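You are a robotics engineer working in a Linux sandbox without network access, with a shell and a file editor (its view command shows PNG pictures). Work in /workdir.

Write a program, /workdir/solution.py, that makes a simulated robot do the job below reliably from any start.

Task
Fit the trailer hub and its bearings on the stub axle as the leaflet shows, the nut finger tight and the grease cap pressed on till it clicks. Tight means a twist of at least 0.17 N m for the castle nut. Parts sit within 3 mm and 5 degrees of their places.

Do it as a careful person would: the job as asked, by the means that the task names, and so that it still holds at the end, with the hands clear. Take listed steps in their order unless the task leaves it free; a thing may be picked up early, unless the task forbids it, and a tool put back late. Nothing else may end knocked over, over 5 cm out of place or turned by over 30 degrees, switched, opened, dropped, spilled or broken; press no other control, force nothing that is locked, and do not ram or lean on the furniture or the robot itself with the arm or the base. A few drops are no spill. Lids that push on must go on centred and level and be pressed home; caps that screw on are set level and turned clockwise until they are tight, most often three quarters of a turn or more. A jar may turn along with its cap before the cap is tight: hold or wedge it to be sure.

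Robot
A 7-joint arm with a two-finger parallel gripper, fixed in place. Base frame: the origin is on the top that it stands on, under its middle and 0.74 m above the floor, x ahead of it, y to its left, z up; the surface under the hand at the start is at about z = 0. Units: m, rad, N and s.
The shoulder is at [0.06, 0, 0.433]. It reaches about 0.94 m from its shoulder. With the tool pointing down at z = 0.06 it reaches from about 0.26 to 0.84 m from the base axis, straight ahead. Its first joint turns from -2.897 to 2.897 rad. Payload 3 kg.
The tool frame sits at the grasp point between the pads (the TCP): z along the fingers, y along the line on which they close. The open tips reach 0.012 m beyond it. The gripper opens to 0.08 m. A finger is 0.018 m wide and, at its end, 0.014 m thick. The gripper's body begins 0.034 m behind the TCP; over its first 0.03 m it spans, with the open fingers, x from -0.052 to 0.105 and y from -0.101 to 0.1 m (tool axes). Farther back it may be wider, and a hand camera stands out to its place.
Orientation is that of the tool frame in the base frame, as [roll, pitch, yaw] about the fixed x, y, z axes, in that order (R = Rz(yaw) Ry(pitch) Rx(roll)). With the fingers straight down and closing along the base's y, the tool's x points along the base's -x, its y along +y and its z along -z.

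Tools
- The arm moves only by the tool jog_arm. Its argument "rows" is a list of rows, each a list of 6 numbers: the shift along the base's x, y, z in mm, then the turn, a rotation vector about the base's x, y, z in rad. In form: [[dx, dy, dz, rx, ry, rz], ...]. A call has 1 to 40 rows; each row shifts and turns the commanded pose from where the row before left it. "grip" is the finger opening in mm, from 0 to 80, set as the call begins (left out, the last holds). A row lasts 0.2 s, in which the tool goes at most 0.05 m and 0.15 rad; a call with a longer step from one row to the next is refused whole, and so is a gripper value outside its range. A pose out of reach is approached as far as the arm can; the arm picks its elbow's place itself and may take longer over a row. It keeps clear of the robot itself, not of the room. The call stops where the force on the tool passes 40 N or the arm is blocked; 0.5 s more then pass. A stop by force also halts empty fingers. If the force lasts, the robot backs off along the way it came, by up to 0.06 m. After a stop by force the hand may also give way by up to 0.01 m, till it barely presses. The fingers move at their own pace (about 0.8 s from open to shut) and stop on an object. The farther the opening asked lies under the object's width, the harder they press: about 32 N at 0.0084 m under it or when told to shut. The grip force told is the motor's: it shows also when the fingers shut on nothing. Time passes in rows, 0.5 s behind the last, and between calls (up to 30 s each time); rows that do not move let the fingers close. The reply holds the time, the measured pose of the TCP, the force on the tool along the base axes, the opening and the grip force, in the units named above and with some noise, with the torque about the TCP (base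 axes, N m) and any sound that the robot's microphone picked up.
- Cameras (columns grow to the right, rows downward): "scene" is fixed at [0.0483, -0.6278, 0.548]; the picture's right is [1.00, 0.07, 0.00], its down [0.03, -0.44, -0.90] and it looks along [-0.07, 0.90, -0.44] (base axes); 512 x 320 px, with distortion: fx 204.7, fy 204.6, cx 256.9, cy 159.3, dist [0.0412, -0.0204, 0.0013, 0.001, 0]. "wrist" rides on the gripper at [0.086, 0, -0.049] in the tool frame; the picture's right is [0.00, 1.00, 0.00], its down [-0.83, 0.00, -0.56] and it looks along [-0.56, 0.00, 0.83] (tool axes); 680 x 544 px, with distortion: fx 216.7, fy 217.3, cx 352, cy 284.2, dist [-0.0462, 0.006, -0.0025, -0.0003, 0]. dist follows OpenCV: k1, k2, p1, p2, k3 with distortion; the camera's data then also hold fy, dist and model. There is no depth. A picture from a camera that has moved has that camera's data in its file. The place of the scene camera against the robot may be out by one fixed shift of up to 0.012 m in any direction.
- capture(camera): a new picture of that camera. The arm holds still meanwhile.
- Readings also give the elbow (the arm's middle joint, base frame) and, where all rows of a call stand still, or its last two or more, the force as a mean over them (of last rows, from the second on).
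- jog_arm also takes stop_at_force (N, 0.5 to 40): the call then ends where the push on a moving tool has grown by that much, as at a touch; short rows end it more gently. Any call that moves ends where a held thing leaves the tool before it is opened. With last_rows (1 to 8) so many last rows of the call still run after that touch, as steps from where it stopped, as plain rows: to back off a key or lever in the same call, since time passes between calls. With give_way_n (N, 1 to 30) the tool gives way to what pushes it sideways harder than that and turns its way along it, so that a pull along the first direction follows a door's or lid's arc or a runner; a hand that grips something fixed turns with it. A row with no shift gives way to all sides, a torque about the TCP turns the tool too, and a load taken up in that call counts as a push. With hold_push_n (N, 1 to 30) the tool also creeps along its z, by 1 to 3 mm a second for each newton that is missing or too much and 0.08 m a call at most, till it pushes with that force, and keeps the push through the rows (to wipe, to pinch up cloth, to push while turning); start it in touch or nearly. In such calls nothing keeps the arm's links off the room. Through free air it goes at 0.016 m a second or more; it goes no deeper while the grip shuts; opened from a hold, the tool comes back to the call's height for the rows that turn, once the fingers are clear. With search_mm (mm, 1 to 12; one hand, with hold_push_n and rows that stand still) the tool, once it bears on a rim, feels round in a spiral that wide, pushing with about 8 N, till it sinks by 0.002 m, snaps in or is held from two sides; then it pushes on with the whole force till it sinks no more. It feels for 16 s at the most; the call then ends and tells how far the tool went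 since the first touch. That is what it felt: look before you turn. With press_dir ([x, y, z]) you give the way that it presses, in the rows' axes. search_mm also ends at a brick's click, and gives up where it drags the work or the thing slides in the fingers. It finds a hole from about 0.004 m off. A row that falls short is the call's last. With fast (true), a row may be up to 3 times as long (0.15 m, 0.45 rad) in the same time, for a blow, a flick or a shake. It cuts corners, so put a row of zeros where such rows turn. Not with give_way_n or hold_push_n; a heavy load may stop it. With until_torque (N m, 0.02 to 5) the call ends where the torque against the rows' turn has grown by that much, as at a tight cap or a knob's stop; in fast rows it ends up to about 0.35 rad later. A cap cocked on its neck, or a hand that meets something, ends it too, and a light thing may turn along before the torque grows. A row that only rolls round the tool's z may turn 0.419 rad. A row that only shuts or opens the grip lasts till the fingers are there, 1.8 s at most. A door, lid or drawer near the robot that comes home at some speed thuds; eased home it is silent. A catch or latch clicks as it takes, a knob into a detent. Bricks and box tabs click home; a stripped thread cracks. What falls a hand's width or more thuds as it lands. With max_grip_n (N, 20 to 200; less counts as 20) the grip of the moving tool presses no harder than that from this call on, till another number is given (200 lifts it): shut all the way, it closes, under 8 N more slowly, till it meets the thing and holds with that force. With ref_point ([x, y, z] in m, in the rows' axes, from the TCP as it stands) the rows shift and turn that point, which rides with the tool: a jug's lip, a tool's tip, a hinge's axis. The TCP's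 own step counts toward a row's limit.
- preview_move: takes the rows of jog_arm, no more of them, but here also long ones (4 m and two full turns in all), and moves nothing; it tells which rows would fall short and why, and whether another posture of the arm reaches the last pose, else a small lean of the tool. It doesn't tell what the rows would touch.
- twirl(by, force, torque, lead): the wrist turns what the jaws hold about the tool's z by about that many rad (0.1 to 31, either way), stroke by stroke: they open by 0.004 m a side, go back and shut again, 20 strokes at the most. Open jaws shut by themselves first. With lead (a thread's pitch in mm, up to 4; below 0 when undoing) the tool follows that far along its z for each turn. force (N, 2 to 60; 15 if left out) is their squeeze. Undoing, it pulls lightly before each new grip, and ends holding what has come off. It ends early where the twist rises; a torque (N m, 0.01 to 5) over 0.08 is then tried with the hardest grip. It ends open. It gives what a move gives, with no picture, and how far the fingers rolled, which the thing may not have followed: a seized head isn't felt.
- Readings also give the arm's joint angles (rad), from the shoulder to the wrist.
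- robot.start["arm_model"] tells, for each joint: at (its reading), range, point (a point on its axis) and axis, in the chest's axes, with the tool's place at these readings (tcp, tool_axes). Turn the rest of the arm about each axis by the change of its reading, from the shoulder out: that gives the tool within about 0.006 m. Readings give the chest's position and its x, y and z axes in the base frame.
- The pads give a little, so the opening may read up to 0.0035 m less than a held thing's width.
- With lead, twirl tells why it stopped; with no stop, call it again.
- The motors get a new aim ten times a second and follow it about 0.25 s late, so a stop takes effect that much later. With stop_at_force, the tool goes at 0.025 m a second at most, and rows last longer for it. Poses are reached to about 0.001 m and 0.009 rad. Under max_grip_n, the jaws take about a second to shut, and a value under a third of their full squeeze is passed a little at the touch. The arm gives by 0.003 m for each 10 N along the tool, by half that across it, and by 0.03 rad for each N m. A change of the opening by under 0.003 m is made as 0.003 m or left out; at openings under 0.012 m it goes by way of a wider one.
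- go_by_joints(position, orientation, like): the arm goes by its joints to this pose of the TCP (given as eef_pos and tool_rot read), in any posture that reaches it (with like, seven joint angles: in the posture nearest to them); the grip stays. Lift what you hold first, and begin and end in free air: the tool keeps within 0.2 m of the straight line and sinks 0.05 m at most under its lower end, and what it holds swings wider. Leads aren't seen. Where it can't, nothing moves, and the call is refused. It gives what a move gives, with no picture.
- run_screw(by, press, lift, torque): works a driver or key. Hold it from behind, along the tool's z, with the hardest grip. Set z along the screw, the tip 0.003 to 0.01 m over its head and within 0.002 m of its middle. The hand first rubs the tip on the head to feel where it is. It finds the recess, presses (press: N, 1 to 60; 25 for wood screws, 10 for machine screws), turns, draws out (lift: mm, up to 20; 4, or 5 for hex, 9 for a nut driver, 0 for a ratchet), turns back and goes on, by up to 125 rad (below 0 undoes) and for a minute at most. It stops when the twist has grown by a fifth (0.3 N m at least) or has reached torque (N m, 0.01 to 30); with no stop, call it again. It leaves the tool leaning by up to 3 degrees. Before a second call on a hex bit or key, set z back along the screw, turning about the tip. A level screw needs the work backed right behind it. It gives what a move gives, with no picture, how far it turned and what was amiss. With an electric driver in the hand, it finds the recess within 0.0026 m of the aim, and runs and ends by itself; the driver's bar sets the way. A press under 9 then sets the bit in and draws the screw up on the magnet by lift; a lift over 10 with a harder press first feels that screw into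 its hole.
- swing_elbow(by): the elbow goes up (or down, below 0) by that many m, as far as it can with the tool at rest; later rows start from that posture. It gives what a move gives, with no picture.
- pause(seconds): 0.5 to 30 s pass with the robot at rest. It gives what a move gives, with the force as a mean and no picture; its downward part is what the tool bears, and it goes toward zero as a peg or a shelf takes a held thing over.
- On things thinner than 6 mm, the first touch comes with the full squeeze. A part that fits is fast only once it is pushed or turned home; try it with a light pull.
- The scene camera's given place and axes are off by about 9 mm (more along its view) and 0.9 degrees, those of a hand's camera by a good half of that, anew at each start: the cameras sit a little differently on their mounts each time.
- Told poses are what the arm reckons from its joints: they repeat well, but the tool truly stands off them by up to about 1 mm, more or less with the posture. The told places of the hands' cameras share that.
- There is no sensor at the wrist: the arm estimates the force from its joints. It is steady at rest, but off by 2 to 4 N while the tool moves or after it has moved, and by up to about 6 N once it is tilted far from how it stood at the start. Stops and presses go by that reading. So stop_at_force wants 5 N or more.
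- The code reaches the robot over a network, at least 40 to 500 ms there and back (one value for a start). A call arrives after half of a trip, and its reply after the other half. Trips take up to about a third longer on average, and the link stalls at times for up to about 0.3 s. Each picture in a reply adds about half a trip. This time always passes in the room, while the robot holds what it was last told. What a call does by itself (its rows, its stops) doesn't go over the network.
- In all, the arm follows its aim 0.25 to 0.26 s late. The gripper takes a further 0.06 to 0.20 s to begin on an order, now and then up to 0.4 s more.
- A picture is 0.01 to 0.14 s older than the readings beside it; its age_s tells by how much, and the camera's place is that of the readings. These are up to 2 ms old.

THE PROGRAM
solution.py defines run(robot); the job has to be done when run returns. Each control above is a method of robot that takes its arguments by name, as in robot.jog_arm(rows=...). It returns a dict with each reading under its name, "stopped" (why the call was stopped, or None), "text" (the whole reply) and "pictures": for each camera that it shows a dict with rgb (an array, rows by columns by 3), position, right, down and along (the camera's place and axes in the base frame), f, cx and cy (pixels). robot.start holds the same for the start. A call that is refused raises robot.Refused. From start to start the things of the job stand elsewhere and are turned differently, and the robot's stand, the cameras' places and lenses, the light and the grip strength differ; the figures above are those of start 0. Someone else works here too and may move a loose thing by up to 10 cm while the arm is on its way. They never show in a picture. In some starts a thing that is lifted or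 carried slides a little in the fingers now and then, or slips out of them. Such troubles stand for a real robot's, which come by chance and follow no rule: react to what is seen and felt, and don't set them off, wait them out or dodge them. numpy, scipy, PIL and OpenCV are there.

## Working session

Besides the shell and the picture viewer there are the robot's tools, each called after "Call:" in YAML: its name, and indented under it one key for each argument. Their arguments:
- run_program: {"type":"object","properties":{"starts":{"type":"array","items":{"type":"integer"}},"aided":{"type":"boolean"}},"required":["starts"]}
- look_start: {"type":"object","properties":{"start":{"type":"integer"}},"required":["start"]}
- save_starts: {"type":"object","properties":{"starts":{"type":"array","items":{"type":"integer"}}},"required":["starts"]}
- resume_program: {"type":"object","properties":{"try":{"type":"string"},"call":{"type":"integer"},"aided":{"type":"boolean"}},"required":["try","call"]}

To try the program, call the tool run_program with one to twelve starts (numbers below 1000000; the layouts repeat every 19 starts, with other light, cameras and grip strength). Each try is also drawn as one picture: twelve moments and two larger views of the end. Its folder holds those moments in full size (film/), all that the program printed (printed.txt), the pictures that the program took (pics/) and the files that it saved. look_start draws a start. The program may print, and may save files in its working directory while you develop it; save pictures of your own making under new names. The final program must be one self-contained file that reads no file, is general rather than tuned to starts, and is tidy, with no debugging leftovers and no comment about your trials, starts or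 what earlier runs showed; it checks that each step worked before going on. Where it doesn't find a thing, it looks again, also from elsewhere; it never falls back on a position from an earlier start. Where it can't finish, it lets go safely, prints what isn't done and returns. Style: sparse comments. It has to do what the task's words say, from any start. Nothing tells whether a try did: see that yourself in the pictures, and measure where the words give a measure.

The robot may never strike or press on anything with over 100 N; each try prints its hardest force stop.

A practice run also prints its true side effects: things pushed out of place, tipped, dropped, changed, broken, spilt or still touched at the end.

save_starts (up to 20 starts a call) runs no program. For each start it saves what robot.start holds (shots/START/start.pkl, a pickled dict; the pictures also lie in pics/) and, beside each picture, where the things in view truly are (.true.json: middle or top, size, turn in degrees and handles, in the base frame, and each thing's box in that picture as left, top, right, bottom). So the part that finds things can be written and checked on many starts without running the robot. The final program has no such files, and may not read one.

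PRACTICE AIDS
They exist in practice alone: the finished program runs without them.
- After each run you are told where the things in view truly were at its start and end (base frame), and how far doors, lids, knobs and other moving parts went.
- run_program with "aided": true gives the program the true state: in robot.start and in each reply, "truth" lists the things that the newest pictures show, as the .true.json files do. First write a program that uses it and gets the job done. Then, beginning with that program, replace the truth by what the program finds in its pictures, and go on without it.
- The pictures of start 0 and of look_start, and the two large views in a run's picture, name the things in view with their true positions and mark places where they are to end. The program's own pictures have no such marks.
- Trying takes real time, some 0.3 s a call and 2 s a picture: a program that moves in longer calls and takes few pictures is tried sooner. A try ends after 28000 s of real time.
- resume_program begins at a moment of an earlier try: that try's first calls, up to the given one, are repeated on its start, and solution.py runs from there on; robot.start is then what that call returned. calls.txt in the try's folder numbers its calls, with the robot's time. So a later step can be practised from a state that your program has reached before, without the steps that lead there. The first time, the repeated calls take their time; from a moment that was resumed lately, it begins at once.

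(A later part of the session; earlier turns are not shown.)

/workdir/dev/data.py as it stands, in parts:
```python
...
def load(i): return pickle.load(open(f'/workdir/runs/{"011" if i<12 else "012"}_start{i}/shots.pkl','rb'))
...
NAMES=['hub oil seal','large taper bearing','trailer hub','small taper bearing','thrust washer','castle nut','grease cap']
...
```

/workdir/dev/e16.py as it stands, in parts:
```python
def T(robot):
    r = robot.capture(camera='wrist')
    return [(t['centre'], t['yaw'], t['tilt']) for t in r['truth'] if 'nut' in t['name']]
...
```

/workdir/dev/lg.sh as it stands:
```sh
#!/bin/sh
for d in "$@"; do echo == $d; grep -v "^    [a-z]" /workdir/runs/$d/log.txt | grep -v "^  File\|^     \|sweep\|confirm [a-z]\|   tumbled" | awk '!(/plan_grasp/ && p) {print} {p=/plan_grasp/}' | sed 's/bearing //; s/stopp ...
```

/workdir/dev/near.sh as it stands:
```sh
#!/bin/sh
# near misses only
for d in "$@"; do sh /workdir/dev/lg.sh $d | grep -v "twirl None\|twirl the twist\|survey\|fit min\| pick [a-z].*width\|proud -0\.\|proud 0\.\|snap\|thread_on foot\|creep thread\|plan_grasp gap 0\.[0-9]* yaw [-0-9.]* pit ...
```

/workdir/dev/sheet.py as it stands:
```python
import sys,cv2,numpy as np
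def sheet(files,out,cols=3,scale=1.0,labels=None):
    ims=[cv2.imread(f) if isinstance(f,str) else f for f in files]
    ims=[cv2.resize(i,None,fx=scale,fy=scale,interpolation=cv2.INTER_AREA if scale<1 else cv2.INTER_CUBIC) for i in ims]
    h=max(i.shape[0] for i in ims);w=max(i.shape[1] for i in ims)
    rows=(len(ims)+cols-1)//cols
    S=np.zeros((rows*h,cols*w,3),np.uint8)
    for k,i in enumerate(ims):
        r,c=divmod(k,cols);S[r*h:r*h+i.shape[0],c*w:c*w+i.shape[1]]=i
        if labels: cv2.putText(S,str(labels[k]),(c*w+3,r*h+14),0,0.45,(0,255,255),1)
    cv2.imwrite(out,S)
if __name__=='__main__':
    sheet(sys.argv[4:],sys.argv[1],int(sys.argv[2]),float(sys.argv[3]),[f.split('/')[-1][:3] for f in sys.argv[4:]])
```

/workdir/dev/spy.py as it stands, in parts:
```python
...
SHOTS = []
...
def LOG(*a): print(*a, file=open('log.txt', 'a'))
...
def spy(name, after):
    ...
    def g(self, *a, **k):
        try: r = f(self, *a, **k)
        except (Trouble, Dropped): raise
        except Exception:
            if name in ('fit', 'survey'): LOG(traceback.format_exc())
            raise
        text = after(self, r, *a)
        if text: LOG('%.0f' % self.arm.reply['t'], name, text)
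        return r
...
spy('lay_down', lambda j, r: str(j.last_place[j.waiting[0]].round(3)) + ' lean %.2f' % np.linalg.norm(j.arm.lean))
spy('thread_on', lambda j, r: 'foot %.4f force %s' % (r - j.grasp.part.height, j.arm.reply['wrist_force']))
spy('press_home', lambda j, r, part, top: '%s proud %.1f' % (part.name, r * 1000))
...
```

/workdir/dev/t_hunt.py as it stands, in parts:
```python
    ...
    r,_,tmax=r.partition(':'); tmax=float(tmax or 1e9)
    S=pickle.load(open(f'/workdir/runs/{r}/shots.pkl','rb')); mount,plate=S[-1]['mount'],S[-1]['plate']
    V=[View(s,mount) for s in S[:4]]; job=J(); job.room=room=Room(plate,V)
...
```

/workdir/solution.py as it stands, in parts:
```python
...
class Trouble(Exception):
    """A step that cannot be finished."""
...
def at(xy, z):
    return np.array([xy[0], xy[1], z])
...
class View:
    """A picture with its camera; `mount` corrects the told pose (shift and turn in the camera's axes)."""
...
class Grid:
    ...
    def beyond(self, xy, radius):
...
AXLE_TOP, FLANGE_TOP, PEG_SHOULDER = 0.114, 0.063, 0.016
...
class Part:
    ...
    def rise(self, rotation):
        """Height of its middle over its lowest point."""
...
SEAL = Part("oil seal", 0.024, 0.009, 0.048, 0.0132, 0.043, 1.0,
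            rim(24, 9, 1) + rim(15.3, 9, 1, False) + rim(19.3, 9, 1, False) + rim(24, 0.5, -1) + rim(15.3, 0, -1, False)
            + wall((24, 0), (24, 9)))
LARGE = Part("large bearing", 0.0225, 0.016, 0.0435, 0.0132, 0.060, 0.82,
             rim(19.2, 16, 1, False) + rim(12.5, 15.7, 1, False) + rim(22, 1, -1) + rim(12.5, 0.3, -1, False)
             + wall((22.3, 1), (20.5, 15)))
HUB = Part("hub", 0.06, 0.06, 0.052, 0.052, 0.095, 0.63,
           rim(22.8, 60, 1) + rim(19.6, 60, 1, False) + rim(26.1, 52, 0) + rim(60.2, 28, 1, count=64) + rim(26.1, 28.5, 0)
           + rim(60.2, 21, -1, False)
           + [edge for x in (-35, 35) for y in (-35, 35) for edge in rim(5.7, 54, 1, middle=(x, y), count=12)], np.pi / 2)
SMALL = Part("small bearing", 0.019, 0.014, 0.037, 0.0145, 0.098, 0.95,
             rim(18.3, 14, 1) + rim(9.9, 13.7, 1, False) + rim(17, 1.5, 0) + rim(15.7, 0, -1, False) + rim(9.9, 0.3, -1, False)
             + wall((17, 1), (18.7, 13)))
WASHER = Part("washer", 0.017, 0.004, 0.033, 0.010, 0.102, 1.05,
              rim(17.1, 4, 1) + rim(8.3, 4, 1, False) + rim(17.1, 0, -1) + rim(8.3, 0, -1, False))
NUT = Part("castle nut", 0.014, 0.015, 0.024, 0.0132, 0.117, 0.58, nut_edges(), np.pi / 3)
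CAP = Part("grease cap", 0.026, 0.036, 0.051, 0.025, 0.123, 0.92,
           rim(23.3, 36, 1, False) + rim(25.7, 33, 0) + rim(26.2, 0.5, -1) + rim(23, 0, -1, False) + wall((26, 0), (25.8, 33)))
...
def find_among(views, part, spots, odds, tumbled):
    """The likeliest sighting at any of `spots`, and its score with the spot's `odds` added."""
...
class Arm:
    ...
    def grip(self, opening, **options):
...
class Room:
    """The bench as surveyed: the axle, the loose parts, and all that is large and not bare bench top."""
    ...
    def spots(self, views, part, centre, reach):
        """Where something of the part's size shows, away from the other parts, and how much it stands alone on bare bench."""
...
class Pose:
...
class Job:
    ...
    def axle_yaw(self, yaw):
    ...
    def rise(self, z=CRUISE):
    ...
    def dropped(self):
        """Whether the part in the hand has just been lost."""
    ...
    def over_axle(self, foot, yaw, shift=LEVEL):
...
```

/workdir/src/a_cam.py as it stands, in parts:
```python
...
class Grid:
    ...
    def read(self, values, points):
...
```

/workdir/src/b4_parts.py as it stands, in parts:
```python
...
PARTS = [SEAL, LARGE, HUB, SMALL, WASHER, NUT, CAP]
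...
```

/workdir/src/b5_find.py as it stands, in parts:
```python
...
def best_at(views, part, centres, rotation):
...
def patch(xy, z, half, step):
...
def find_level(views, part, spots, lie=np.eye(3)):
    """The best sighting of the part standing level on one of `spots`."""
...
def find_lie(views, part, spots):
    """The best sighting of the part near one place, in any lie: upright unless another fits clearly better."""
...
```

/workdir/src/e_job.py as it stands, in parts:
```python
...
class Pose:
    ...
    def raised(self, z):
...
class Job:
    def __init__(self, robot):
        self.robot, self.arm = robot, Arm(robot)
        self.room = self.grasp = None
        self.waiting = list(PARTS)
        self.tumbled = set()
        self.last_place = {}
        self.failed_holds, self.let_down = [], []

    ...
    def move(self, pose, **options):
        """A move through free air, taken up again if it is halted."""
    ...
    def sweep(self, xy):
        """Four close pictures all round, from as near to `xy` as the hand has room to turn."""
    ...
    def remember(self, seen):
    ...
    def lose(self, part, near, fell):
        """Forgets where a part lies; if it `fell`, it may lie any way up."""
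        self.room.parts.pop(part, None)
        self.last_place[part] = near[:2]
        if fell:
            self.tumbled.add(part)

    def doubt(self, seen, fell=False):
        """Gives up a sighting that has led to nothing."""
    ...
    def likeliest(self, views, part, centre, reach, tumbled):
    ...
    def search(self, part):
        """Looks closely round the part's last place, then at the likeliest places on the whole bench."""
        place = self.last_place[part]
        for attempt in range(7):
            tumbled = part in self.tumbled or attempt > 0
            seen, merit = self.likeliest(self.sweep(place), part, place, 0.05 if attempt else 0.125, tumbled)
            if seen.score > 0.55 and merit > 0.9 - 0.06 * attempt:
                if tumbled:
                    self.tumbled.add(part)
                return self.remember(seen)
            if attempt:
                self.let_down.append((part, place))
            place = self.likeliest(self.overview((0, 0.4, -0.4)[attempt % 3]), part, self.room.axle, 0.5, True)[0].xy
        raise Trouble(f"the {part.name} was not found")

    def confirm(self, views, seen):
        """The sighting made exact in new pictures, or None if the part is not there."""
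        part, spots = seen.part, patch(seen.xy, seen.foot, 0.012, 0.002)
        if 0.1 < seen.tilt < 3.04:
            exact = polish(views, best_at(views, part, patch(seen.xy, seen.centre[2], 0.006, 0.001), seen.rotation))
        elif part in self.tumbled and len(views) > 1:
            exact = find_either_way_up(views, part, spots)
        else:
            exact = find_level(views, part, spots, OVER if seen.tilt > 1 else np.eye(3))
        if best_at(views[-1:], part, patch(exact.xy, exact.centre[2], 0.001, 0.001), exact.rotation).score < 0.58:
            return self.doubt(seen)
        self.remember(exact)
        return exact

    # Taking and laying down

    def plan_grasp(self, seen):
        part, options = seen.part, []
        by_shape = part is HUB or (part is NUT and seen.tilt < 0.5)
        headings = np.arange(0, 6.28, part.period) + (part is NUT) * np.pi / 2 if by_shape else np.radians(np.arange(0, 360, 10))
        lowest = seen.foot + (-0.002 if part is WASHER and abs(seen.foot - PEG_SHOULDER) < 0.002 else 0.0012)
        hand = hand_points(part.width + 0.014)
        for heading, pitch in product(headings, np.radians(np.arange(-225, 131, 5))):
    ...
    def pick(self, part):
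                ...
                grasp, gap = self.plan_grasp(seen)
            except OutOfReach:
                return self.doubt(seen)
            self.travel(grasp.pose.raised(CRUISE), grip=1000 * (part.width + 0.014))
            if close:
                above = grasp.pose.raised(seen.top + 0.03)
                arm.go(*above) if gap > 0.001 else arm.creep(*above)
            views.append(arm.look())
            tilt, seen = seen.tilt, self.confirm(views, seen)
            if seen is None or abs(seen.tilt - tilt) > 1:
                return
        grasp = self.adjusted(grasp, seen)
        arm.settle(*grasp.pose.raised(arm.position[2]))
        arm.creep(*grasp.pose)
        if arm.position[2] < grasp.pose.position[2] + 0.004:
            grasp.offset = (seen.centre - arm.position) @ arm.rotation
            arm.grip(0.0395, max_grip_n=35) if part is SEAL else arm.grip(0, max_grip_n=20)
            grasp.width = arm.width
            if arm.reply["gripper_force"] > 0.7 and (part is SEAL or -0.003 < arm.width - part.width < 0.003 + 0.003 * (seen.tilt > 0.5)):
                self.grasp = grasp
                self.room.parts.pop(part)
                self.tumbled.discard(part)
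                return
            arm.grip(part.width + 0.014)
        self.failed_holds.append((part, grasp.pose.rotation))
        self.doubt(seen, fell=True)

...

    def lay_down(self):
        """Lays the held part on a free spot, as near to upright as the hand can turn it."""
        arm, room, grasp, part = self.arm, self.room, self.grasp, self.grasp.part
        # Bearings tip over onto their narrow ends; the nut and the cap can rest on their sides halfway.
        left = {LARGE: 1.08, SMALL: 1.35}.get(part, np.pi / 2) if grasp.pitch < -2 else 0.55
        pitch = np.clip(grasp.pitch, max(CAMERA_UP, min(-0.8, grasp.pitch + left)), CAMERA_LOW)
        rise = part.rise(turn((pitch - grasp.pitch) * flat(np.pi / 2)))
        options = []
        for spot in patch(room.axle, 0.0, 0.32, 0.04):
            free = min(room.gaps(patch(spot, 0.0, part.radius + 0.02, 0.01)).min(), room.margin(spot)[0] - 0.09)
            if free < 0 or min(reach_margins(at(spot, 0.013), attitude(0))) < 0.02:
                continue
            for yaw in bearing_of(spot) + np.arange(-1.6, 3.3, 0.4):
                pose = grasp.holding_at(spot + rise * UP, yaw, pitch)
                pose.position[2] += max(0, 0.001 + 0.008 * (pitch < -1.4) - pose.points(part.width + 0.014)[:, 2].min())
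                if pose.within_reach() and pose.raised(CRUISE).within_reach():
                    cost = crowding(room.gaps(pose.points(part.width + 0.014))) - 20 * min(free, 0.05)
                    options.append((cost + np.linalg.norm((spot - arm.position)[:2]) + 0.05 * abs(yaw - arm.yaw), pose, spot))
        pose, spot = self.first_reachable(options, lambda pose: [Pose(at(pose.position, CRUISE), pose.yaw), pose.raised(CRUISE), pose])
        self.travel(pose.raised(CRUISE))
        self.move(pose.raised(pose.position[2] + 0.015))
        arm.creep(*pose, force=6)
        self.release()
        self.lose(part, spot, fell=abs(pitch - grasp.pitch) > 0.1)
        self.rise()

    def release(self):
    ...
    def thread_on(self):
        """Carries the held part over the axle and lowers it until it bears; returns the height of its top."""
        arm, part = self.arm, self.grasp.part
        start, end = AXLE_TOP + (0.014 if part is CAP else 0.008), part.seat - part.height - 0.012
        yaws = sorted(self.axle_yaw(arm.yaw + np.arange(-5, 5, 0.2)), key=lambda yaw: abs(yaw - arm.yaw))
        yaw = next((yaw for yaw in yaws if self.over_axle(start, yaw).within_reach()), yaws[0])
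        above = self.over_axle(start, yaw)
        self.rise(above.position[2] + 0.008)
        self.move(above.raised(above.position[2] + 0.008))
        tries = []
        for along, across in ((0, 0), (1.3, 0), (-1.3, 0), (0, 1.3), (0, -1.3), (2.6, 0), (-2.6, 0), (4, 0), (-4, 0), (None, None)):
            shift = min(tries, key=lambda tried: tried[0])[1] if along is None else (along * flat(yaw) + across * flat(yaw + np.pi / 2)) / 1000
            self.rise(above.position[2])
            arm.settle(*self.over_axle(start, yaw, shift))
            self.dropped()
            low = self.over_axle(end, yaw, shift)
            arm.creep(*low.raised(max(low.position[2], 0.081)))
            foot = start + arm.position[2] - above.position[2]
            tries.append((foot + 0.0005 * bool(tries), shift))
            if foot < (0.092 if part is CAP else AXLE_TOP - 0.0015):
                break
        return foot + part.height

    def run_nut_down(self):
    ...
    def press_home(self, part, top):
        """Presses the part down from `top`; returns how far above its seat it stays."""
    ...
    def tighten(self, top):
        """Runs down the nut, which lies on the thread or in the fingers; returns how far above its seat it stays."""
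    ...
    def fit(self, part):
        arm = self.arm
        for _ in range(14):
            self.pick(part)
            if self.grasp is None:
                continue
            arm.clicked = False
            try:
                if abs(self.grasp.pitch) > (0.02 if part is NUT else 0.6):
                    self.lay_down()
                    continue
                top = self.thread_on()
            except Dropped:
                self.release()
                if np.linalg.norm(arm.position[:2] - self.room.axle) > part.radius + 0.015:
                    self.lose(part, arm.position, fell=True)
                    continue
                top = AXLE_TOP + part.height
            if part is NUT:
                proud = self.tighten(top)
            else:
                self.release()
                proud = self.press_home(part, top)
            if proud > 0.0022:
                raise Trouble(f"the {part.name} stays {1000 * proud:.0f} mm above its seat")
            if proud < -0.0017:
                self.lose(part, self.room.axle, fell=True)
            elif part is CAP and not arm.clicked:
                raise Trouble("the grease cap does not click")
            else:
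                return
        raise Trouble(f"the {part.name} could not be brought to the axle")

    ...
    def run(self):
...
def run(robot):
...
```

```bash
cd /workdir && python3 - <<'EOF'
p='src/e_job.py'; s=open(p).read()
s=s.replace("""        self.tumbled = set()
""","""        self.tumbled = {}
""")
s=s.replace("""        self.last_place[part] = near[:2]
        if fell:
            self.tumbled.add(part)
""","""        self.last_place[part] = near[:2]
        if fell:
            self.tumbled[part] = []
""")
s=s.replace("""            seen, merit = self.likeliest(self.sweep(place), part, place, 0.05 if attempt else 0.125, tumbled)
""","""            views = self.sweep(place)
            seen, merit = self.likeliest(views, part, place, 0.05 if attempt else 0.125, tumbled)
""").replace("""                if tumbled:
                    self.tumbled.add(part)
""","""                if tumbled:
                    self.tumbled[part] = views
""")
old=s[s.index("    def confirm"):s.index("    # Taking and laying")]
new='''    def confirm(self, views, seen):
        """The sighting made exact in new pictures, or None if the part is not there."""
        part, tumbled = seen.part, seen.part in self.tumbled
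        if tumbled:
            self.tumbled[part] += views[-1:]
            exact = find_lie(self.tumbled[part], part, patch(seen.xy, seen.foot, 0.008, 0.002))
        else:
            exact = find_level(views, part, patch(seen.xy, seen.foot, 0.012, 0.002))
        if best_at(views[-1:], part, patch(exact.xy, exact.centre[2], 0.001, 0.001), exact.rotation).score < (0.43 if tumbled else 0.58):
            return self.doubt(seen)
        self.remember(exact)
        return exact

'''
s=s.replace(old,new)
s=s.replace("""            tilt, seen = seen.tilt, self.confirm(views, seen)
            if seen is None or abs(seen.tilt - tilt) > 1:
                return
""","""            axis, seen = seen.rotation[:, 2], self.confirm(views, seen)
            if seen is None or (close and seen.rotation[:, 2] @ axis < np.cos(0.2)):
                return
""")
s=s.replace("self.tumbled.discard(part)","self.tumbled.pop(part, None)")
s=s.replace("""        self.waiting = list(PARTS)
        self.tumbled = {}
""","""        self.waiting = list(PARTS)
        self.tumbled = {}  # parts that may lie any way up, with the pictures that show them
""")
open(p,'w').write(s)
EOF
grep -n "\b7[5-9][0-9]\.\|\b8[01][0-9]\." runs/032_start72/calls.txt | tr '\n' ' ' | cut -c1-900; sed -n '/^755 like/,/^831/p' runs/032_start72/log.txt | cut -c1-140
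```

```text
275:275 751.4 s jog_arm 276:276 751.6 s capture 277:277 755.1 s jog_arm 278:278 755.4 s capture 279:279 760.8 s preview_move 280:280 762.7 s jog_arm 281:281 764.8 s jog_arm 282:282 766.6 s jog_arm 283:283 766.8 s capture 284:284 767.7 s preview_move 285:285 768.8 s jog_arm 286:286 770.4 s jog_arm 287:287 770.6 s capture 288:288 771.9 s jog_arm 289:289 773.0 s jog_arm 290:290 774.2 s jog_arm 291:291 782.9 s jog_arm 292:292 786.1 s jog_arm 293:293 787.8 s jog_arm 294:294 789.2 s preview_move 295:295 791.4 s jog_arm 296:296 793.3 s jog_arm 297:297 797.0 s jog_arm 298:298 800.0 s jog_arm 299:299 801.9 s jog_arm 300:300 806.3 s jog_arm 301:301 807.8 s jog_arm 302:302 809.5 s jog_arm 303:303 812.3 s jog_arm 304:304 816.0 s jog_arm 305:305 818.5 s jog_arm 306:306 819.7 s jog_arm 307:307 819.9 s capture 
755 likeliest merit 1.22 grease cap sc 0.91 tilt 180 at [0.257, -0.326, 0.018] err [0.8, 0.5, 0.0] true tilt 180
755 plan_grasp gap 0.007 yaw 2.42 pitch -2.71 lean 0.44
767 plan_grasp gap 0.007 yaw 2.42 pitch -2.71 lean 0.44
770 confirm grease cap sc 0.90 tilt 180 at [0.257, -0.325, 0.018] err [0.8, 0.8, 0.0] true tilt 180
788 pick grease cap width 0.0522 force 21.9 offset [-0.1  0.3  6.7]
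810 lay_down [ 0.06  -0.315] lean 1.13
831 sweep [ 0.06  -0.314  0.155] [-0.8  0.2 -0.6  2.9  0.7  0.1  1. ]
```

```bash
cd /workdir && python3 - <<'EOF'
p='src/e_job.py'; s=open(p).read()
s=s.replace("""        # Bearings tip over onto their narrow ends; the nut and the cap can rest on their sides halfway.
        left = {LARGE: 1.08, SMALL: 1.35}.get(part, np.pi / 2) if grasp.pitch < -2 else 0.55
""","""        # Bearings tip over onto their narrow ends; the nut and the cap rest on their sides halfway.
        left = {LARGE: 1.08, SMALL: 1.35, CAP: 1.78}.get(part, np.pi / 2) if grasp.pitch < -2 else 0.55
""")
open(p,'w').write(s)
EOF
cat > dev/restore.py <<'EOF'

def restore(job, run, part, near):
    """dev: rebuild the job's state from an earlier try, with `part` lost near `near`"""
    S = pickle.load(open('/workdir/runs/%s/shots.pkl' % run, 'rb')); mount, plate = S[-1]['mount'], S[-1]['plate']
    SHOTS.extend(S[:8]); job.arm.mount = mount
    V = [View(s, mount) for s in S[:4]]; job.room = room = Room(plate, V)
    for p in (HUB, WASHER, SEAL, CAP, LARGE, SMALL, NUT):
        s = find_among(V, p, *room.spots(V, p, room.axle, 0.44), False)[0]; job.remember(s); room.clutter &= room.grid.beyond(s.xy, p.radius + 0.025)
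    k = PARTS.index(part); job.waiting = PARTS[k:]; room.hub_fitted = k > 2
    for p in PARTS[:k]: room.parts.pop(p)
    job.lose(part, np.array(near), True); job.survey = lambda: None
EOF
cat src/*.py dev/spy.py dev/restore.py > solution.py; cat >> solution.py <<'EOF'
def main(job):
    restore(job, '032_start72', CAP, [0.26, -0.33]); job.run()
EOF
```

```text
(no output)
```

Call:
resume_program:
  try: "032_start72"
  call: 277
  aided: true

```text
start 72: the program ran to its end; ended at 1023 s after 119 calls; force stops 1, the hardest at 50 N; side effects: none; picture: runs/035_start72/film.png
truly, at the start (base frame, m): hub oil seal middle [0.437, -0.207, 0.005], turned 104.0 degrees; large taper bearing middle [0.524, -0.199, 0.008], turned -119.0 degrees; trailer hub middle [0.058, -0.304, 0.03], turned -165.0 degrees; small taper bearing middle [0.617, -0.276, 0.007], turned 176.0 degrees; thrust washer middle [0.498, -0.3, 0.018], turned 180.0 degrees; castle nut middle [0.452, -0.339, 0.008], turned 105.0 degrees; grease cap middle [0.36, -0.379, 0.018], turned -103.0 degrees; hub leaflet middle [0.319, -0.577, 0.133], turned 179.0 degrees
truly, at the end (base frame, m): trailer hub middle [0.301, -0.235, 0.065], turned -164.0 degrees; grease cap middle [0.301, -0.235, 0.105], turned 47.0 degrees; hub leaflet middle [0.319, -0.577, 0.133], turned 179.0 degrees
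Done: the hub is fitted, the nut is tight and the cap is on.
```

```bash
cd /workdir && sh dev/near.sh $(ls runs | tail -1); sh dev/near.sh 032_start73 032_start74 032_start75 032_start76 032_start78 032_start79 032_start80 032_start81 032_start83 032_start84
```

```text
== 035_start72
784 L 1.24 grease cap sc 0.89 tilt 180 at [0.257, -0.325, 0.018] err [0.8, 0.8, 0.0] tt 180
784 plan_grasp gap 0.006 yaw 2.42 pitch -2.71 lean 0.44
842 lay_down [ 0.06  -0.315] lean 0.93
863 L 1.24 grease cap sc 0.89 tilt 92 at [0.068, -0.321, 0.026] err [0.8, -0.1, 0.3] tt 91
863 plan_grasp gap 0.105 yaw 1.16 pitch -1.57 lean 0.04
915 lay_down [ 0.06  -0.315] lean 1.02
936 L 1.31 grease cap sc 0.97 tilt 180 at [0.077, -0.319, 0.018] err [0.1, 0.1, 0.0] tt 0
936 plan_grasp gap 0.031 yaw -1.62 pitch -2.71 lean 0.44
945 pick FAILED grease cap
  ! 1018.9 force at 50 N 
== 032_start73
466 lay_down [0.528 0.317] lean 0.27
485 L 1.47 castle nut sc 1.12 tilt 0 at [0.528, 0.315, 0.008] err [-1.1, 0.3, -0.5] tt 0
== 032_start74
582 confirm None
582 pick FAILED grease cap
596 L 1.43 grease cap sc 1.11 tilt 0 at [0.573, 0.065, 0.018] err [-1.3, 0.3, 0.0] tt 0
== 032_start75
== 032_start76
56 confirm None
56 pick FAILED oil seal
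74 L 1.32 oil seal sc 1.01 tilt 0 at [0.389, 0.017, 0.004] err [0.5, -1.2, -0.5] tt 0
397 plan_grasp gap 0.010 yaw 1.03 pitch -0.52 lean 0.52
440 lay_down [0.449 0.316] lean 0.44
457 L 1.38 castle nut sc 1.03 tilt 0 at [0.45, 0.317, 0.008] err [-0.3, -0.4, -0.5] tt 0
== 032_start78
  ! 78.9 slip [0.772 0.266 0.142] 0.0395
  ! 284.5 force at 40 N 
== 032_start79
146 confirm None
146 pick FAILED large bearing
169 L 1.32 large sc 1.06 tilt 0 at [0.605, -0.107, 0.008] err [0.0, -0.8, 0.0] tt 0
  ! 321.4 force at 46 N 
478 lay_down [ 0.59  -0.105] lean 0.35
491 L 1.45 castle nut sc 1.10 tilt 0 at [0.59, -0.107, 0.008] err [-0.2, -0.5, -0.5] tt 0
== 032_start80
  ! 348.8 slip [ 0.548 -0.249  0.125] 0.0128
371 L 1.35 washer sc 1.02 tilt 0 at [0.56, -0.293, 0.002] err [1.1, 0.3, 0.0] tt 180
371 plan_grasp gap -0.003 yaw -1.22 pitch 0.00 lean 0.00
  ! 494.8 force at 40 N 
== 032_start81
396 plan_grasp gap -0.010 yaw -0.57 pitch 0.00 lean 0.00
467 lay_down [0.294 0.201] lean 0.18
485 L 1.41 castle nut sc 1.07 tilt 0 at [0.292, 0.201, 0.008] err [0.3, -0.6, -0.5] tt 0
== 032_start83
== 032_start84
  ! 296.4 force at 40 N 
400 lay_down [ 0.404 -0.008] lean 0.17
418 L 1.35 castle nut sc 1.00 tilt 0 at [0.404, -0.008, 0.008] err [0.3, -0.1, -0.5] tt 0
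428 confirm None
428 pick FAILED castle nut
448 L 1.41 castle nut sc 1.10 tilt 0 at [0.37, -0.092, 0.008] err [-0.7, 0.4, -0.5] tt 0
```

```bash
cd /workdir && python3 - <<'EOF'
p='src/e_job.py'; s=open(p).read()
s=s.replace('''"""Carries the held part over the axle and lowers it until it bears; returns the height of its top."""''','''"""Carries the held part over the axle and lowers it until it bears; returns the height of its top, or None if it won't go on."""''')
s=s.replace("""            if foot < (0.092 if part is CAP else AXLE_TOP - 0.0015):
                break
        return foot + part.height
""","""            if foot < (0.092 if part is CAP else AXLE_TOP - 0.0015):
                return foot + part.height
        return foot + part.height if foot < 0.106 else None
""")
old=s[s.index("            arm.clicked = False\n"):s.index("            if proud > 0.0022:")]
new='''            arm.clicked = False
            try:
                askew = abs(self.grasp.pitch) > (0.02 if part is NUT else 0.6)
                top = None if askew else self.thread_on()
                if top is None:
                    self.lay_down(sure=askew)
                    continue
            except Dropped:
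                self.release()
                if np.linalg.norm(arm.position[:2] - self.room.axle) > part.radius + 0.015:
                    self.lose(part, arm.position, fell=True)
                    continue
                top = AXLE_TOP + part.height
            if part is NUT:
                proud = self.tighten(top)
            else:
                self.release()
                proud = 0 if part is HUB and abs(top - part.seat) < 0.001 else self.press_home(part, top)
'''
s=s.replace(old,new)
s=s.replace('''    def lay_down(self):
        """Lays the held part on a free spot, as near to upright as the hand can turn it."""''','''    def lay_down(self, sure=False):
        """Lays the held part on a free spot, as near to upright as the hand can turn it; `sure`: it sits in the fingers as planned."""''')
s=s.replace("fell=abs(pitch - grasp.pitch) > 0.1)","fell=not sure or abs(pitch - grasp.pitch) > 0.1)")
s=s.replace("""        self.move(pose.raised(pose.position[2] + 0.015))
""","""        self.move(pose.raised(pose.position[2] + (0.015 if sure else 0.03)))
""")
open(p,'w').write(s)
p='dev/spy.py'; s=open(p).read()
s=s.replace("""'foot %.4f force %s' % (r - j.grasp.part.height, j.arm.reply['wrist_force']))""","""'foot %.4f' % (r - j.grasp.part.height) if r else 'FAILED')""")
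s=s.replace("text = after(self, r, *a)","text = after(self, r, *(a[:0] if name == 'lay_down' else a))")
open(p,'w').write(s)
EOF
cat src/*.py dev/spy.py > solution.py && python3 -c "import ast;ast.parse(open('solution.py').read())"
```

```text
(no output)
```

Call:
run_program:
  starts: [85,86,87,88,89,90,91,92,93,94,95,96]
  aided: true

```text
start 85: the program ran to its end; ended at 685 s after 255 calls; force stops 0; side effects: none; picture: runs/036_start85/film.png
truly, at the start (base frame, m): hub oil seal middle [0.116, 0.497, 0.005], turned 35.0 degrees; large taper bearing middle [0.185, 0.609, 0.008], turned 179.0 degrees; trailer hub middle [0.261, 0.152, 0.03], turned 78.0 degrees; small taper bearing middle [0.241, 0.5, 0.007], turned 103.0 degrees; thrust washer middle [0.3, 0.548, 0.018], turned -90.0 degrees; castle nut middle [0.387, 0.566, 0.008], turned -126.0 degrees; grease cap middle [0.379, 0.299, 0.018], turned -163.0 degrees
truly, at the end (base frame, m): trailer hub middle [0.234, 0.35, 0.065], turned 78.0 degrees; grease cap middle [0.234, 0.35, 0.105], turned -166.0 degrees; hub leaflet middle [0.539, 0.44, 0.133], turned -89.0 degrees
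Done: the hub is fitted, the nut is tight and the cap is on.

start 86: the program ran to its end; ended at 611 s after 223 calls; force stops 0; side effects: none; picture: runs/036_start86/film.png
truly, at the start (base frame, m): hub oil seal middle [0.52, 0.326, 0.005], turned -131.0 degrees; large taper bearing middle [0.632, 0.36, 0.008], turned 50.0 degrees; trailer hub middle [0.289, 0.239, 0.03], turned 31.0 degrees; small taper bearing middle [0.349, 0.394, 0.007], turned 154.0 degrees; thrust washer middle [0.635, 0.281, 0.018], turned -135.0 degrees; castle nut middle [0.411, 0.044, 0.008], turned 113.0 degrees; grease cap middle [0.462, -0.066, 0.018], turned -135.0 degrees
truly, at the end (base frame, m): trailer hub middle [0.449, 0.188, 0.065], turned 31.0 degrees; grease cap middle [0.449, 0.188, 0.105], turned -135.0 degrees; hub leaflet middle [0.742, 0.075, 0.133], turned -134.0 degrees
Done: the hub is fitted, the nut is tight and the cap is on.

start 87: the program ran to its end; ended at 730 s after 232 calls; force stops 0; side effects: none; picture: runs/036_start87/film.png
truly, at the start (base frame, m): hub oil seal middle [0.211, 0.448, 0.005], turned 135.0 degrees; large taper bearing middle [0.098, 0.497, 0.008], turned -97.0 degrees; trailer hub middle [0.329, 0.215, 0.03], turned 98.0 degrees; small taper bearing middle [0.216, 0.593, 0.007], turned 96.0 degrees; thrust washer middle [0.3, 0.548, 0.018], turned -90.0 degrees; castle nut middle [0.137, 0.637, 0.008], turned -158.0 degrees; grease cap middle [0.411, 0.401, 0.018], turned -101.0 degrees; hub leaflet middle [0.57, 0.281, 0.133], turned -89.0 degrees
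truly, at the end (base frame, m): trailer hub middle [0.235, 0.35, 0.065], turned 96.0 degrees; grease cap middle [0.235, 0.35, 0.105], turned -101.0 degrees; hub leaflet middle [0.57, 0.281, 0.133], turned -89.0 degrees
Done: the hub is fitted, the nut is tight and the cap is on.

start 88: the program ran to its end; ended at 716 s after 253 calls; force stops 0; side effects: none; picture: runs/036_start88/film.png
truly, at the start (base frame, m): hub oil seal middle [0.689, 0.19, 0.005], turned -42.0 degrees; large taper bearing middle [0.615, 0.094, 0.008], turned 54.0 degrees; trailer hub middle [0.393, 0.308, 0.03], turned -51.0 degrees; small taper bearing middle [0.575, 0.342, 0.007], turned -76.0 degrees; thrust washer middle [0.706, 0.281, 0.018], turned -135.0 degrees; castle nut middle [0.557, 0.056, 0.008], turned -145.0 degrees; grease cap middle [0.427, 0.08, 0.018], turned 109.0 degrees
truly, at the end (base frame, m): trailer hub middle [0.519, 0.187, 0.065], turned -51.0 degrees; grease cap middle [0.519, 0.187, 0.105], turned 109.0 degrees; hub leaflet middle [0.709, -0.052, 0.133], turned -134.0 degrees
Done: the hub is fitted, the nut is tight and the cap is on.

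start 89: the program ran to its end; ended at 803 s after 276 calls; force stops 0; side effects: none; picture: runs/036_start89/film.png
truly, at the start (base frame, m): hub oil seal middle [0.301, 0.628, 0.005], turned -65.0 degrees; large taper bearing middle [0.161, 0.678, 0.008], turned 170.0 degrees; trailer hub middle [0.17, 0.32, 0.03], turned 148.0 degrees; small taper bearing middle [0.16, 0.601, 0.007], turned 8.0 degrees; thrust washer middle [0.25, 0.698, 0.018], turned -90.0 degrees; castle nut middle [0.123, 0.778, 0.008], turned 164.0 degrees; grease cap middle [0.085, 0.557, 0.018], turned 25.0 degrees; hub leaflet middle [0.478, 0.548, 0.133], turned -91.0 degrees
truly, at the end (base frame, m): trailer hub middle [0.184, 0.5, 0.065], turned 133.0 degrees; grease cap middle [0.184, 0.5, 0.105], turned 25.0 degrees; hub leaflet middle [0.478, 0.548, 0.133], turned -91.0 degrees
Done: the hub is fitted, the nut is tight and the cap is on.

start 90: the program ran to its end; ended at 967 s after 380 calls; force stops 0; side effects: none; picture: runs/036_start90/film.png
truly, at the start (base frame, m): hub oil seal middle [0.102, 0.347, 0.005], turned -17.0 degrees; large taper bearing middle [0.419, 0.549, 0.008], turned 43.0 degrees; trailer hub middle [0.23, 0.154, 0.03], turned 143.0 degrees; small taper bearing middle [0.275, 0.477, 0.007], turned 30.0 degrees; thrust washer middle [0.3, 0.548, 0.018], turned -90.0 degrees; castle nut middle [0.353, 0.601, 0.008], turned -168.0 degrees; grease cap middle [0.185, 0.612, 0.018], turned 151.0 degrees
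truly, at the end (base frame, m): trailer hub middle [0.234, 0.35, 0.065], turned 138.0 degrees; grease cap middle [0.234, 0.35, 0.105], turned 150.0 degrees; hub leaflet middle [0.503, 0.232, 0.133], turned -83.0 degrees
Done: the hub is fitted, the nut is tight and the cap is on.

start 91: the program ran to its end; ended at 686 s after 256 calls; force stops 0; side effects: none; picture: runs/036_start91/film.png
truly, at the start (base frame, m): hub oil seal middle [0.437, -0.207, 0.005], turned 104.0 degrees; large taper bearing middle [0.524, -0.199, 0.008], turned -119.0 degrees; trailer hub middle [0.058, -0.304, 0.03], turned -165.0 degrees; small taper bearing middle [0.617, -0.276, 0.007], turned 176.0 degrees; thrust washer middle [0.498, -0.3, 0.018], turned 180.0 degrees; castle nut middle [0.452, -0.339, 0.008], turned 105.0 degrees; grease cap middle [0.36, -0.379, 0.018], turned -103.0 degrees
truly, at the end (base frame, m): trailer hub middle [0.3, -0.235, 0.065], turned -165.0 degrees; grease cap middle [0.3, -0.235, 0.105], turned -103.0 degrees; hub leaflet middle [0.319, -0.577, 0.133], turned 179.0 degrees
Done: the hub is fitted, the nut is tight and the cap is on.

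start 92: the program ran to its end; ended at 726 s after 283 calls; force stops 0; side effects: none; picture: runs/036_start92/film.png
truly, at the start (base frame, m): hub oil seal middle [0.687, 0.128, 0.005], turned 117.0 degrees; large taper bearing middle [0.704, 0.329, 0.008], turned -176.0 degrees; trailer hub middle [0.294, -0.007, 0.03], turned -20.0 degrees; small taper bearing middle [0.586, 0.285, 0.007], turned 33.0 degrees; thrust washer middle [0.635, 0.211, 0.018], turned -135.0 degrees; castle nut middle [0.559, 0.207, 0.008], turned -171.0 degrees; grease cap middle [0.488, -0.008, 0.018], turned 84.0 degrees
truly, at the end (base frame, m): trailer hub middle [0.449, 0.117, 0.065], turned -20.0 degrees; grease cap middle [0.449, 0.117, 0.105], turned 84.0 degrees; hub leaflet middle [0.649, -0.144, 0.133], turned -132.0 degrees
Done: the hub is fitted, the nut is tight and the cap is on.

start 93: the program ran to its end; ended at 738 s after 267 calls; force stops 0; side effects: none; picture: runs/036_start93/film.png
truly, at the start (base frame, m): hub oil seal middle [0.603, 0.345, 0.005], turned -141.0 degrees; large taper bearing middle [0.448, 0.336, 0.008], turned -10.0 degrees; trailer hub middle [0.335, 0.093, 0.03], turned -121.0 degrees; small taper bearing middle [0.565, 0.037, 0.007], turned -72.0 degrees; thrust washer middle [0.706, 0.281, 0.018], turned -135.0 degrees; castle nut middle [0.442, 0.444, 0.008], turned -113.0 degrees; grease cap middle [0.638, 0.109, 0.018], turned 11.0 degrees
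truly, at the end (base frame, m): trailer hub middle [0.52, 0.187, 0.065], turned -122.0 degrees; grease cap middle [0.52, 0.187, 0.105], turned 22.0 degrees; hub leaflet middle [0.78, -0.032, 0.133], turned -135.0 degrees
Done: the hub is fitted, the nut is tight and the cap is on.

start 94: the program ran to its end; ended at 657 s after 252 calls; force stops 0; side effects: none; picture: runs/036_start94/film.png
truly, at the start (base frame, m): hub oil seal middle [0.478, -0.056, 0.005], turned 128.0 degrees; large taper bearing middle [0.689, -0.376, 0.008], turned -50.0 degrees; trailer hub middle [0.24, -0.14, 0.03], turned 93.0 degrees; small taper bearing middle [0.646, -0.174, 0.007], turned -128.0 degrees; thrust washer middle [0.648, -0.3, 0.018], turned 180.0 degrees; castle nut middle [0.355, -0.116, 0.008], turned 148.0 degrees; grease cap middle [0.241, -0.276, 0.018], turned 1.0 degrees
truly, at the end (base frame, m): trailer hub middle [0.45, -0.234, 0.065], turned 93.0 degrees; grease cap middle [0.45, -0.234, 0.105], turned 1.0 degrees; hub leaflet middle [0.442, -0.549, 0.133], turned -179.0 degrees
Done: the hub is fitted, the nut is tight and the cap is on.

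start 95: the program ran to its end; ended at 745 s after 279 calls; force stops 0; side effects: none; picture: runs/036_start95/film.png
truly, at the start (base frame, m): hub oil seal middle [0.353, 0.057, 0.005], turned 88.0 degrees; large taper bearing middle [0.541, 0.377, 0.008], turned -127.0 degrees; trailer hub middle [0.313, -0.081, 0.03], turned 121.0 degrees; small taper bearing middle [0.585, 0.269, 0.007], turned -119.0 degrees; thrust washer middle [0.635, 0.211, 0.018], turned -135.0 degrees; castle nut middle [0.442, 0.253, 0.008], turned 60.0 degrees; grease cap middle [0.705, 0.323, 0.018], turned -92.0 degrees; hub leaflet middle [0.693, -0.012, 0.133], turned -131.0 degrees
truly, at the end (base frame, m): trailer hub middle [0.449, 0.117, 0.065], turned 122.0 degrees; grease cap middle [0.449, 0.117, 0.105], turned -92.0 degrees; hub leaflet middle [0.693, -0.012, 0.133], turned -131.0 degrees
Done: the hub is fitted, the nut is tight and the cap is on.

start 96: the program ran to its end; ended at 676 s after 251 calls; force stops 0; side effects: none; picture: runs/036_start96/film.png
truly, at the start (base frame, m): hub oil seal middle [0.585, 0.483, 0.005], turned -87.0 degrees; large taper bearing middle [0.566, 0.326, 0.008], turned 165.0 degrees; trailer hub middle [0.439, 0.038, 0.03], turned -153.0 degrees; small taper bearing middle [0.616, 0.265, 0.007], turned -81.0 degrees; thrust washer middle [0.706, 0.281, 0.018], turned -135.0 degrees; castle nut middle [0.813, 0.266, 0.008], turned -23.0 degrees; grease cap middle [0.639, 0.076, 0.018], turned -5.0 degrees
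truly, at the end (base frame, m): trailer hub middle [0.519, 0.187, 0.065], turned -153.0 degrees; grease cap middle [0.519, 0.187, 0.105], turned 5.0 degrees; hub leaflet middle [0.793, -0.009, 0.133], turned -138.0 degrees
Done: the hub is fitted, the nut is tight and the cap is on.
```

```bash
cd /workdir; cat > dev/seats.py <<'EOF'
import sys; sys.path.insert(0,'/workdir/dev')
from data import *
Z=dict(zip(NAMES,(.0385,.052,.065,.091,.1,.1095,.105)))
for r in sys.argv[1:]:
    S=pickle.load(open(f'/workdir/runs/{r}/shots.pkl','rb')); T={}
    for s in S:
        for t in s.get('truth') or []:
            if t['name'] in Z and NAMES.index(t['name'])<NAMES.index(s['part']): T[t['name']]=t
    print(r,' '.join('%s:%s'%(n.split()[-2][:5],'%+.0f/%d'%(1000*(T[n]['centre'][2]-Z[n]),T[n]['tilt']) if n in T else '?') for n in NAMES[:6]))
EOF
python3 dev/seats.py $(ls runs | grep "^03[126]") | awk '{print}' | cut -c1-110 | sed 's/+0\/0/ok/g; s/-0\/0/ok/g' | awk '{k=$0; sub(/^[^ ]* /,"",k); c[k]++; e[k]=$1} END {for (k in c) print c[k], e[k], k}' | sort -rn; sh dev/near.sh $(ls runs | grep "^036") | grep -v "lay_down\|L 1\.[2-9]"
```

```text
28 036_start96 oil:+1/0 taper:ok trail:ok taper:ok thrus:ok castl:-1/0
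3 032_start78 oil:+1/0 taper:ok trail:ok taper:ok thrus:ok castl:?
1 036_start89 oil:+1/1 taper:ok trail:ok taper:ok thrus:ok castl:-1/0
1 032_start80 oil:+1/0 taper:ok trail:ok taper:ok thrus:+0/180 castl:-1/0
1 031_start70 oil:+1/180 taper:ok trail:ok taper:ok thrus:ok castl:-1/0
== 036_start85
== 036_start86
== 036_start87
== 036_start88
== 036_start89
348 press 2.5
== 036_start90
50 confirm None
50 pick FAILED oil seal
  ! 387.2 slip [0.301 0.548 0.096] 0.0
  ! 436.4 slip [0.302 0.547 0.131] 0.0
  ! 532.7 slip [0.354 0.6   0.086] 0.0
== 036_start91
215 confirm None
215 pick FAILED hub
== 036_start92
124 confirm None
124 pick FAILED large bearing
  ! 374.4 slip [0.635 0.21  0.139] 0.0235
  ~ 374.4 thud
== 036_start93
119 press 5.5
133 press 3.1
  ! 376.6 slip [0.707 0.281 0.14 ] 0.0143
736 press_home grease cap proud 1.0
== 036_start94
121 confirm None
121 pick FAILED large bearing
== 036_start95
  ! 79.9 slip [0.354 0.057 0.014] 0.038
127 press 5.5
139 press 2.7
149 press 6.9
416 plan_grasp gap 0.006 yaw -1.10 pitch 0.44 lean 0.44
== 036_start96
```

```bash
cd /workdir && cat > dev/faults.py <<'EOF'

import os
N = int(os.getcwd().split('start')[-1])
PLAN = {97: dict(blind=1, slide=[WASHER], axle=[SMALL, CAP]), 98: dict(blind=1, axle=[SEAL, NUT], mid={LARGE: 0.6}),
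        99: dict(blind=1, mid={HUB: 0.5, SMALL: 0.7}, axle=[LARGE]), 100: dict(mid={WASHER: 0.75, NUT: 0.6, CAP: 0.6}, slide=[NUT]),
        101: dict(blind=1, axle=[HUB, WASHER], slide=[CAP, SMALL]), 102: dict(quit=HUB, blind=1)}.get(N, {})
_fp, _seen = find_plate, []
def find_plate(view):
    _seen.append(1)
    return None if PLAN.get('blind') and len(_seen) <= 2 else _fp(view)
_thread = Job.thread_on
def thread_on(self):
    part, arm = self.grasp.part, self.arm
    if PLAN.get('quit') is part:
        self.rise(0.2); raise Trouble('test')
    if part in PLAN.get('mid', {}):
        f = PLAN['mid'].pop(part); self.rise(0.135 + self.grasp.part.grasp)
        self.move(Pose(at(arm.position[:2] + f * (self.room.axle - arm.position[:2]), arm.position[2]), arm.yaw, arm.lean))
        LOG('  FAULT mid', part.name, (arm.position[:2] - self.room.axle).round(3)); arm.grip(part.width + 0.012); self.dropped()
    if part in PLAN.get('axle', []):
        PLAN['axle'].remove(part); above = self.over_axle(0.13, self.axle_yaw(arm.yaw), np.array([0.002, 0.001, 0])); self.rise(above.position[2]); self.move(above)
        LOG('  FAULT axle', part.name); arm.grip(part.width + 0.012); self.dropped()
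    if part in PLAN.get('slide', []):
        PLAN['slide'].remove(part); self.grasp.offset = self.grasp.offset + [0.009, 0, 0]; LOG('  FAULT slide', part.name)
    return _thread(self)
Job.thread_on = thread_on
EOF
cat src/*.py dev/spy.py dev/faults.py > solution.py
```

```text
(no output)
```

Call:
run_program:
  starts: [97,98,99,100,101,102]
  aided: true

```text
start 97: the program ran to its end; ended at 873 s after 343 calls; force stops 0; side effects: none; picture: runs/037_start97/film.png
truly, at the start (base frame, m): hub oil seal middle [0.773, 0.267, 0.005], turned -64.0 degrees; large taper bearing middle [0.464, 0.41, 0.008], turned -132.0 degrees; trailer hub middle [0.375, 0.122, 0.03], turned -67.0 degrees; small taper bearing middle [0.69, 0.223, 0.007], turned 137.0 degrees; thrust washer middle [0.706, 0.352, 0.018], turned -135.0 degrees; castle nut middle [0.553, 0.095, 0.008], turned -63.0 degrees; grease cap middle [0.605, 0.427, 0.018], turned 80.0 degrees
truly, at the end (base frame, m): trailer hub middle [0.52, 0.258, 0.065], turned -67.0 degrees; small taper bearing middle [0.52, 0.258, 0.091], turned 133.0 degrees; castle nut middle [0.553, 0.095, 0.008], turned -63.0 degrees; grease cap middle [0.605, 0.427, 0.018], turned 80.0 degrees; hub leaflet middle [0.675, -0.015, 0.133], turned -135.0 degrees
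Stopped: the washer was not found. Not fitted: washer, castle nut, grease cap.

start 98: the program ran to its end; ended at 2343 s after 893 calls; force stops 0; side effects: none; picture: runs/037_start98/film.png
truly, at the start (base frame, m): hub oil seal middle [0.527, -0.042, 0.005], turned 29.0 degrees; large taper bearing middle [0.596, -0.175, 0.008], turned -54.0 degrees; trailer hub middle [0.176, -0.186, 0.03], turned 116.0 degrees; small taper bearing middle [0.459, -0.324, 0.007], turned 56.0 degrees; thrust washer middle [0.548, -0.25, 0.018], turned 180.0 degrees; castle nut middle [0.454, -0.216, 0.008], turned -142.0 degrees; grease cap middle [0.469, -0.135, 0.018], turned 132.0 degrees; hub leaflet middle [0.309, -0.478, 0.133], turned 176.0 degrees
truly, at the end (base frame, m): hub oil seal middle [0.35, -0.185, 0.039], turned 13.0 degrees; large taper bearing middle [0.439, -0.182, 0.008], turned -73.0 degrees; trailer hub middle [0.176, -0.186, 0.03], turned 116.0 degrees; small taper bearing middle [0.46, -0.322, 0.007], turned 58.0 degrees; thrust washer middle [0.548, -0.25, 0.018], turned 180.0 degrees; castle nut middle [0.454, -0.216, 0.008], turned -142.0 degrees; grease cap middle [0.469, -0.135, 0.018], turned 132.0 degrees; hub leaflet middle [0.309, -0.478, 0.133], turned 176.0 degrees
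Stopped: the large bearing was not found. Not fitted: large bearing, hub, small bearing, washer, castle nut, grease cap.

start 99: the program ran to its end; ended at 1209 s after 413 calls; force stops 0; side effects: none; picture: runs/037_start99/film.png
truly, at the start (base frame, m): hub oil seal middle [0.386, -0.047, 0.005], turned -132.0 degrees; large taper bearing middle [0.546, 0.001, 0.008], turned -116.0 degrees; trailer hub middle [0.231, -0.213, 0.03], turned -130.0 degrees; small taper bearing middle [0.381, -0.309, 0.007], turned 23.0 degrees; thrust washer middle [0.548, -0.25, 0.018], turned 180.0 degrees; castle nut middle [0.508, -0.201, 0.008], turned 67.0 degrees; grease cap middle [0.489, -0.321, 0.018], turned 0.0 degrees; hub leaflet middle [0.258, -0.514, 0.133], turned -178.0 degrees
truly, at the end (base frame, m): hub oil seal middle [0.35, -0.185, 0.039], turned -129.0 degrees; large taper bearing middle [0.35, -0.185, 0.052], turned -113.0 degrees; trailer hub middle [0.225, -0.261, 0.03], turned 16.0 degrees; small taper bearing middle [0.381, -0.309, 0.007], turned 23.0 degrees; thrust washer middle [0.548, -0.25, 0.018], turned 180.0 degrees; castle nut middle [0.508, -0.201, 0.008], turned 67.0 degrees; grease cap middle [0.489, -0.321, 0.018], turned 0.0 degrees; hub leaflet middle [0.258, -0.514, 0.133], turned -178.0 degrees
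Stopped: the hub was not found. Not fitted: hub, small bearing, washer, castle nut, grease cap.

start 100: the program ran to its end; ended at 948 s after 356 calls; force stops 0; side effects: none; picture: runs/037_start100/film.png
truly, at the start (base frame, m): hub oil seal middle [0.415, 0.355, 0.005], turned 108.0 degrees; large taper bearing middle [0.634, 0.252, 0.008], turned 124.0 degrees; trailer hub middle [0.254, -0.073, 0.03], turned -108.0 degrees; small taper bearing middle [0.384, 0.238, 0.007], turned -163.0 degrees; thrust washer middle [0.6, 0.175, 0.018], turned -135.0 degrees; castle nut middle [0.443, -0.03, 0.008], turned -67.0 degrees; grease cap middle [0.52, 0.126, 0.018], turned 150.0 degrees; hub leaflet middle [0.598, -0.133, 0.133], turned -149.0 degrees
truly, at the end (base frame, m): trailer hub middle [0.413, 0.081, 0.065], turned -105.0 degrees; small taper bearing middle [0.413, 0.081, 0.091], turned -165.0 degrees; thrust washer middle [0.454, 0.106, 0.066], turned -123.0 degrees; castle nut middle [0.443, -0.03, 0.008], turned -67.0 degrees; grease cap middle [0.52, 0.126, 0.018], turned 150.0 degrees; hub leaflet middle [0.598, -0.133, 0.133], turned -149.0 degrees
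Stopped: the washer was not found. Not fitted: washer, castle nut, grease cap.

start 101: the program ran to its end; ended at 884 s after 332 calls; force stops 0; side effects: none; picture: runs/037_start101/film.png
truly, at the start (base frame, m): hub oil seal middle [0.121, 0.547, 0.005], turned 43.0 degrees; large taper bearing middle [0.392, 0.505, 0.008], turned 22.0 degrees; trailer hub middle [0.337, 0.185, 0.03], turned 99.0 degrees; small taper bearing middle [0.215, 0.54, 0.007], turned -124.0 degrees; thrust washer middle [0.3, 0.548, 0.018], turned -90.0 degrees; castle nut middle [0.065, 0.397, 0.008], turned -76.0 degrees; grease cap middle [0.327, 0.315, 0.018], turned -110.0 degrees
truly, at the end (base frame, m): trailer hub middle [0.235, 0.35, 0.065], turned 99.0 degrees; grease cap middle [0.227, 0.354, 0.107], turned -110.0 degrees; hub leaflet middle [0.572, 0.373, 0.133], turned -88.0 degrees
Stopped: the grease cap stays 7 mm above its seat. Not fitted: grease cap.

start 102: the program ran to its end; ended at 247 s after 109 calls; force stops 0; side effects: none; picture: runs/037_start102/film.png
truly, at the start (base frame, m): hub oil seal middle [0.329, 0.14, 0.005], turned 109.0 degrees; large taper bearing middle [0.305, 0.331, 0.008], turned -121.0 degrees; trailer hub middle [0.349, 0.68, 0.03], turned -98.0 degrees; small taper bearing middle [0.189, 0.299, 0.007], turned 50.0 degrees; thrust washer middle [0.25, 0.252, 0.018], turned 90.0 degrees; castle nut middle [0.351, 0.205, 0.008], turned 58.0 degrees; grease cap middle [0.399, 0.32, 0.018], turned 121.0 degrees; hub leaflet middle [-0.004, 0.485, 0.133], turned 90.0 degrees
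truly, at the end (base frame, m): hub oil seal middle [0.315, 0.45, 0.039], turned 112.0 degrees; large taper bearing middle [0.315, 0.45, 0.052], turned -121.0 degrees; trailer hub middle [0.356, 0.65, 0.03], turned -92.0 degrees; small taper bearing middle [0.189, 0.299, 0.007], turned 50.0 degrees; thrust washer middle [0.25, 0.252, 0.018], turned 90.0 degrees; castle nut middle [0.351, 0.205, 0.008], turned 58.0 degrees; grease cap middle [0.399, 0.32, 0.018], turned 121.0 degrees; maxi fuse middle [0.315, 0.999, 0.025], turned 90.0 degrees; hub leaflet middle [-0.004, 0.485, 0.133], turned 90.0 degrees; maxi fuse middle [0.255, 0.999, 0.025], turned 90.0 degrees
Stopped: test. Not fitted: hub, small bearing, washer, castle nut, grease cap.
```

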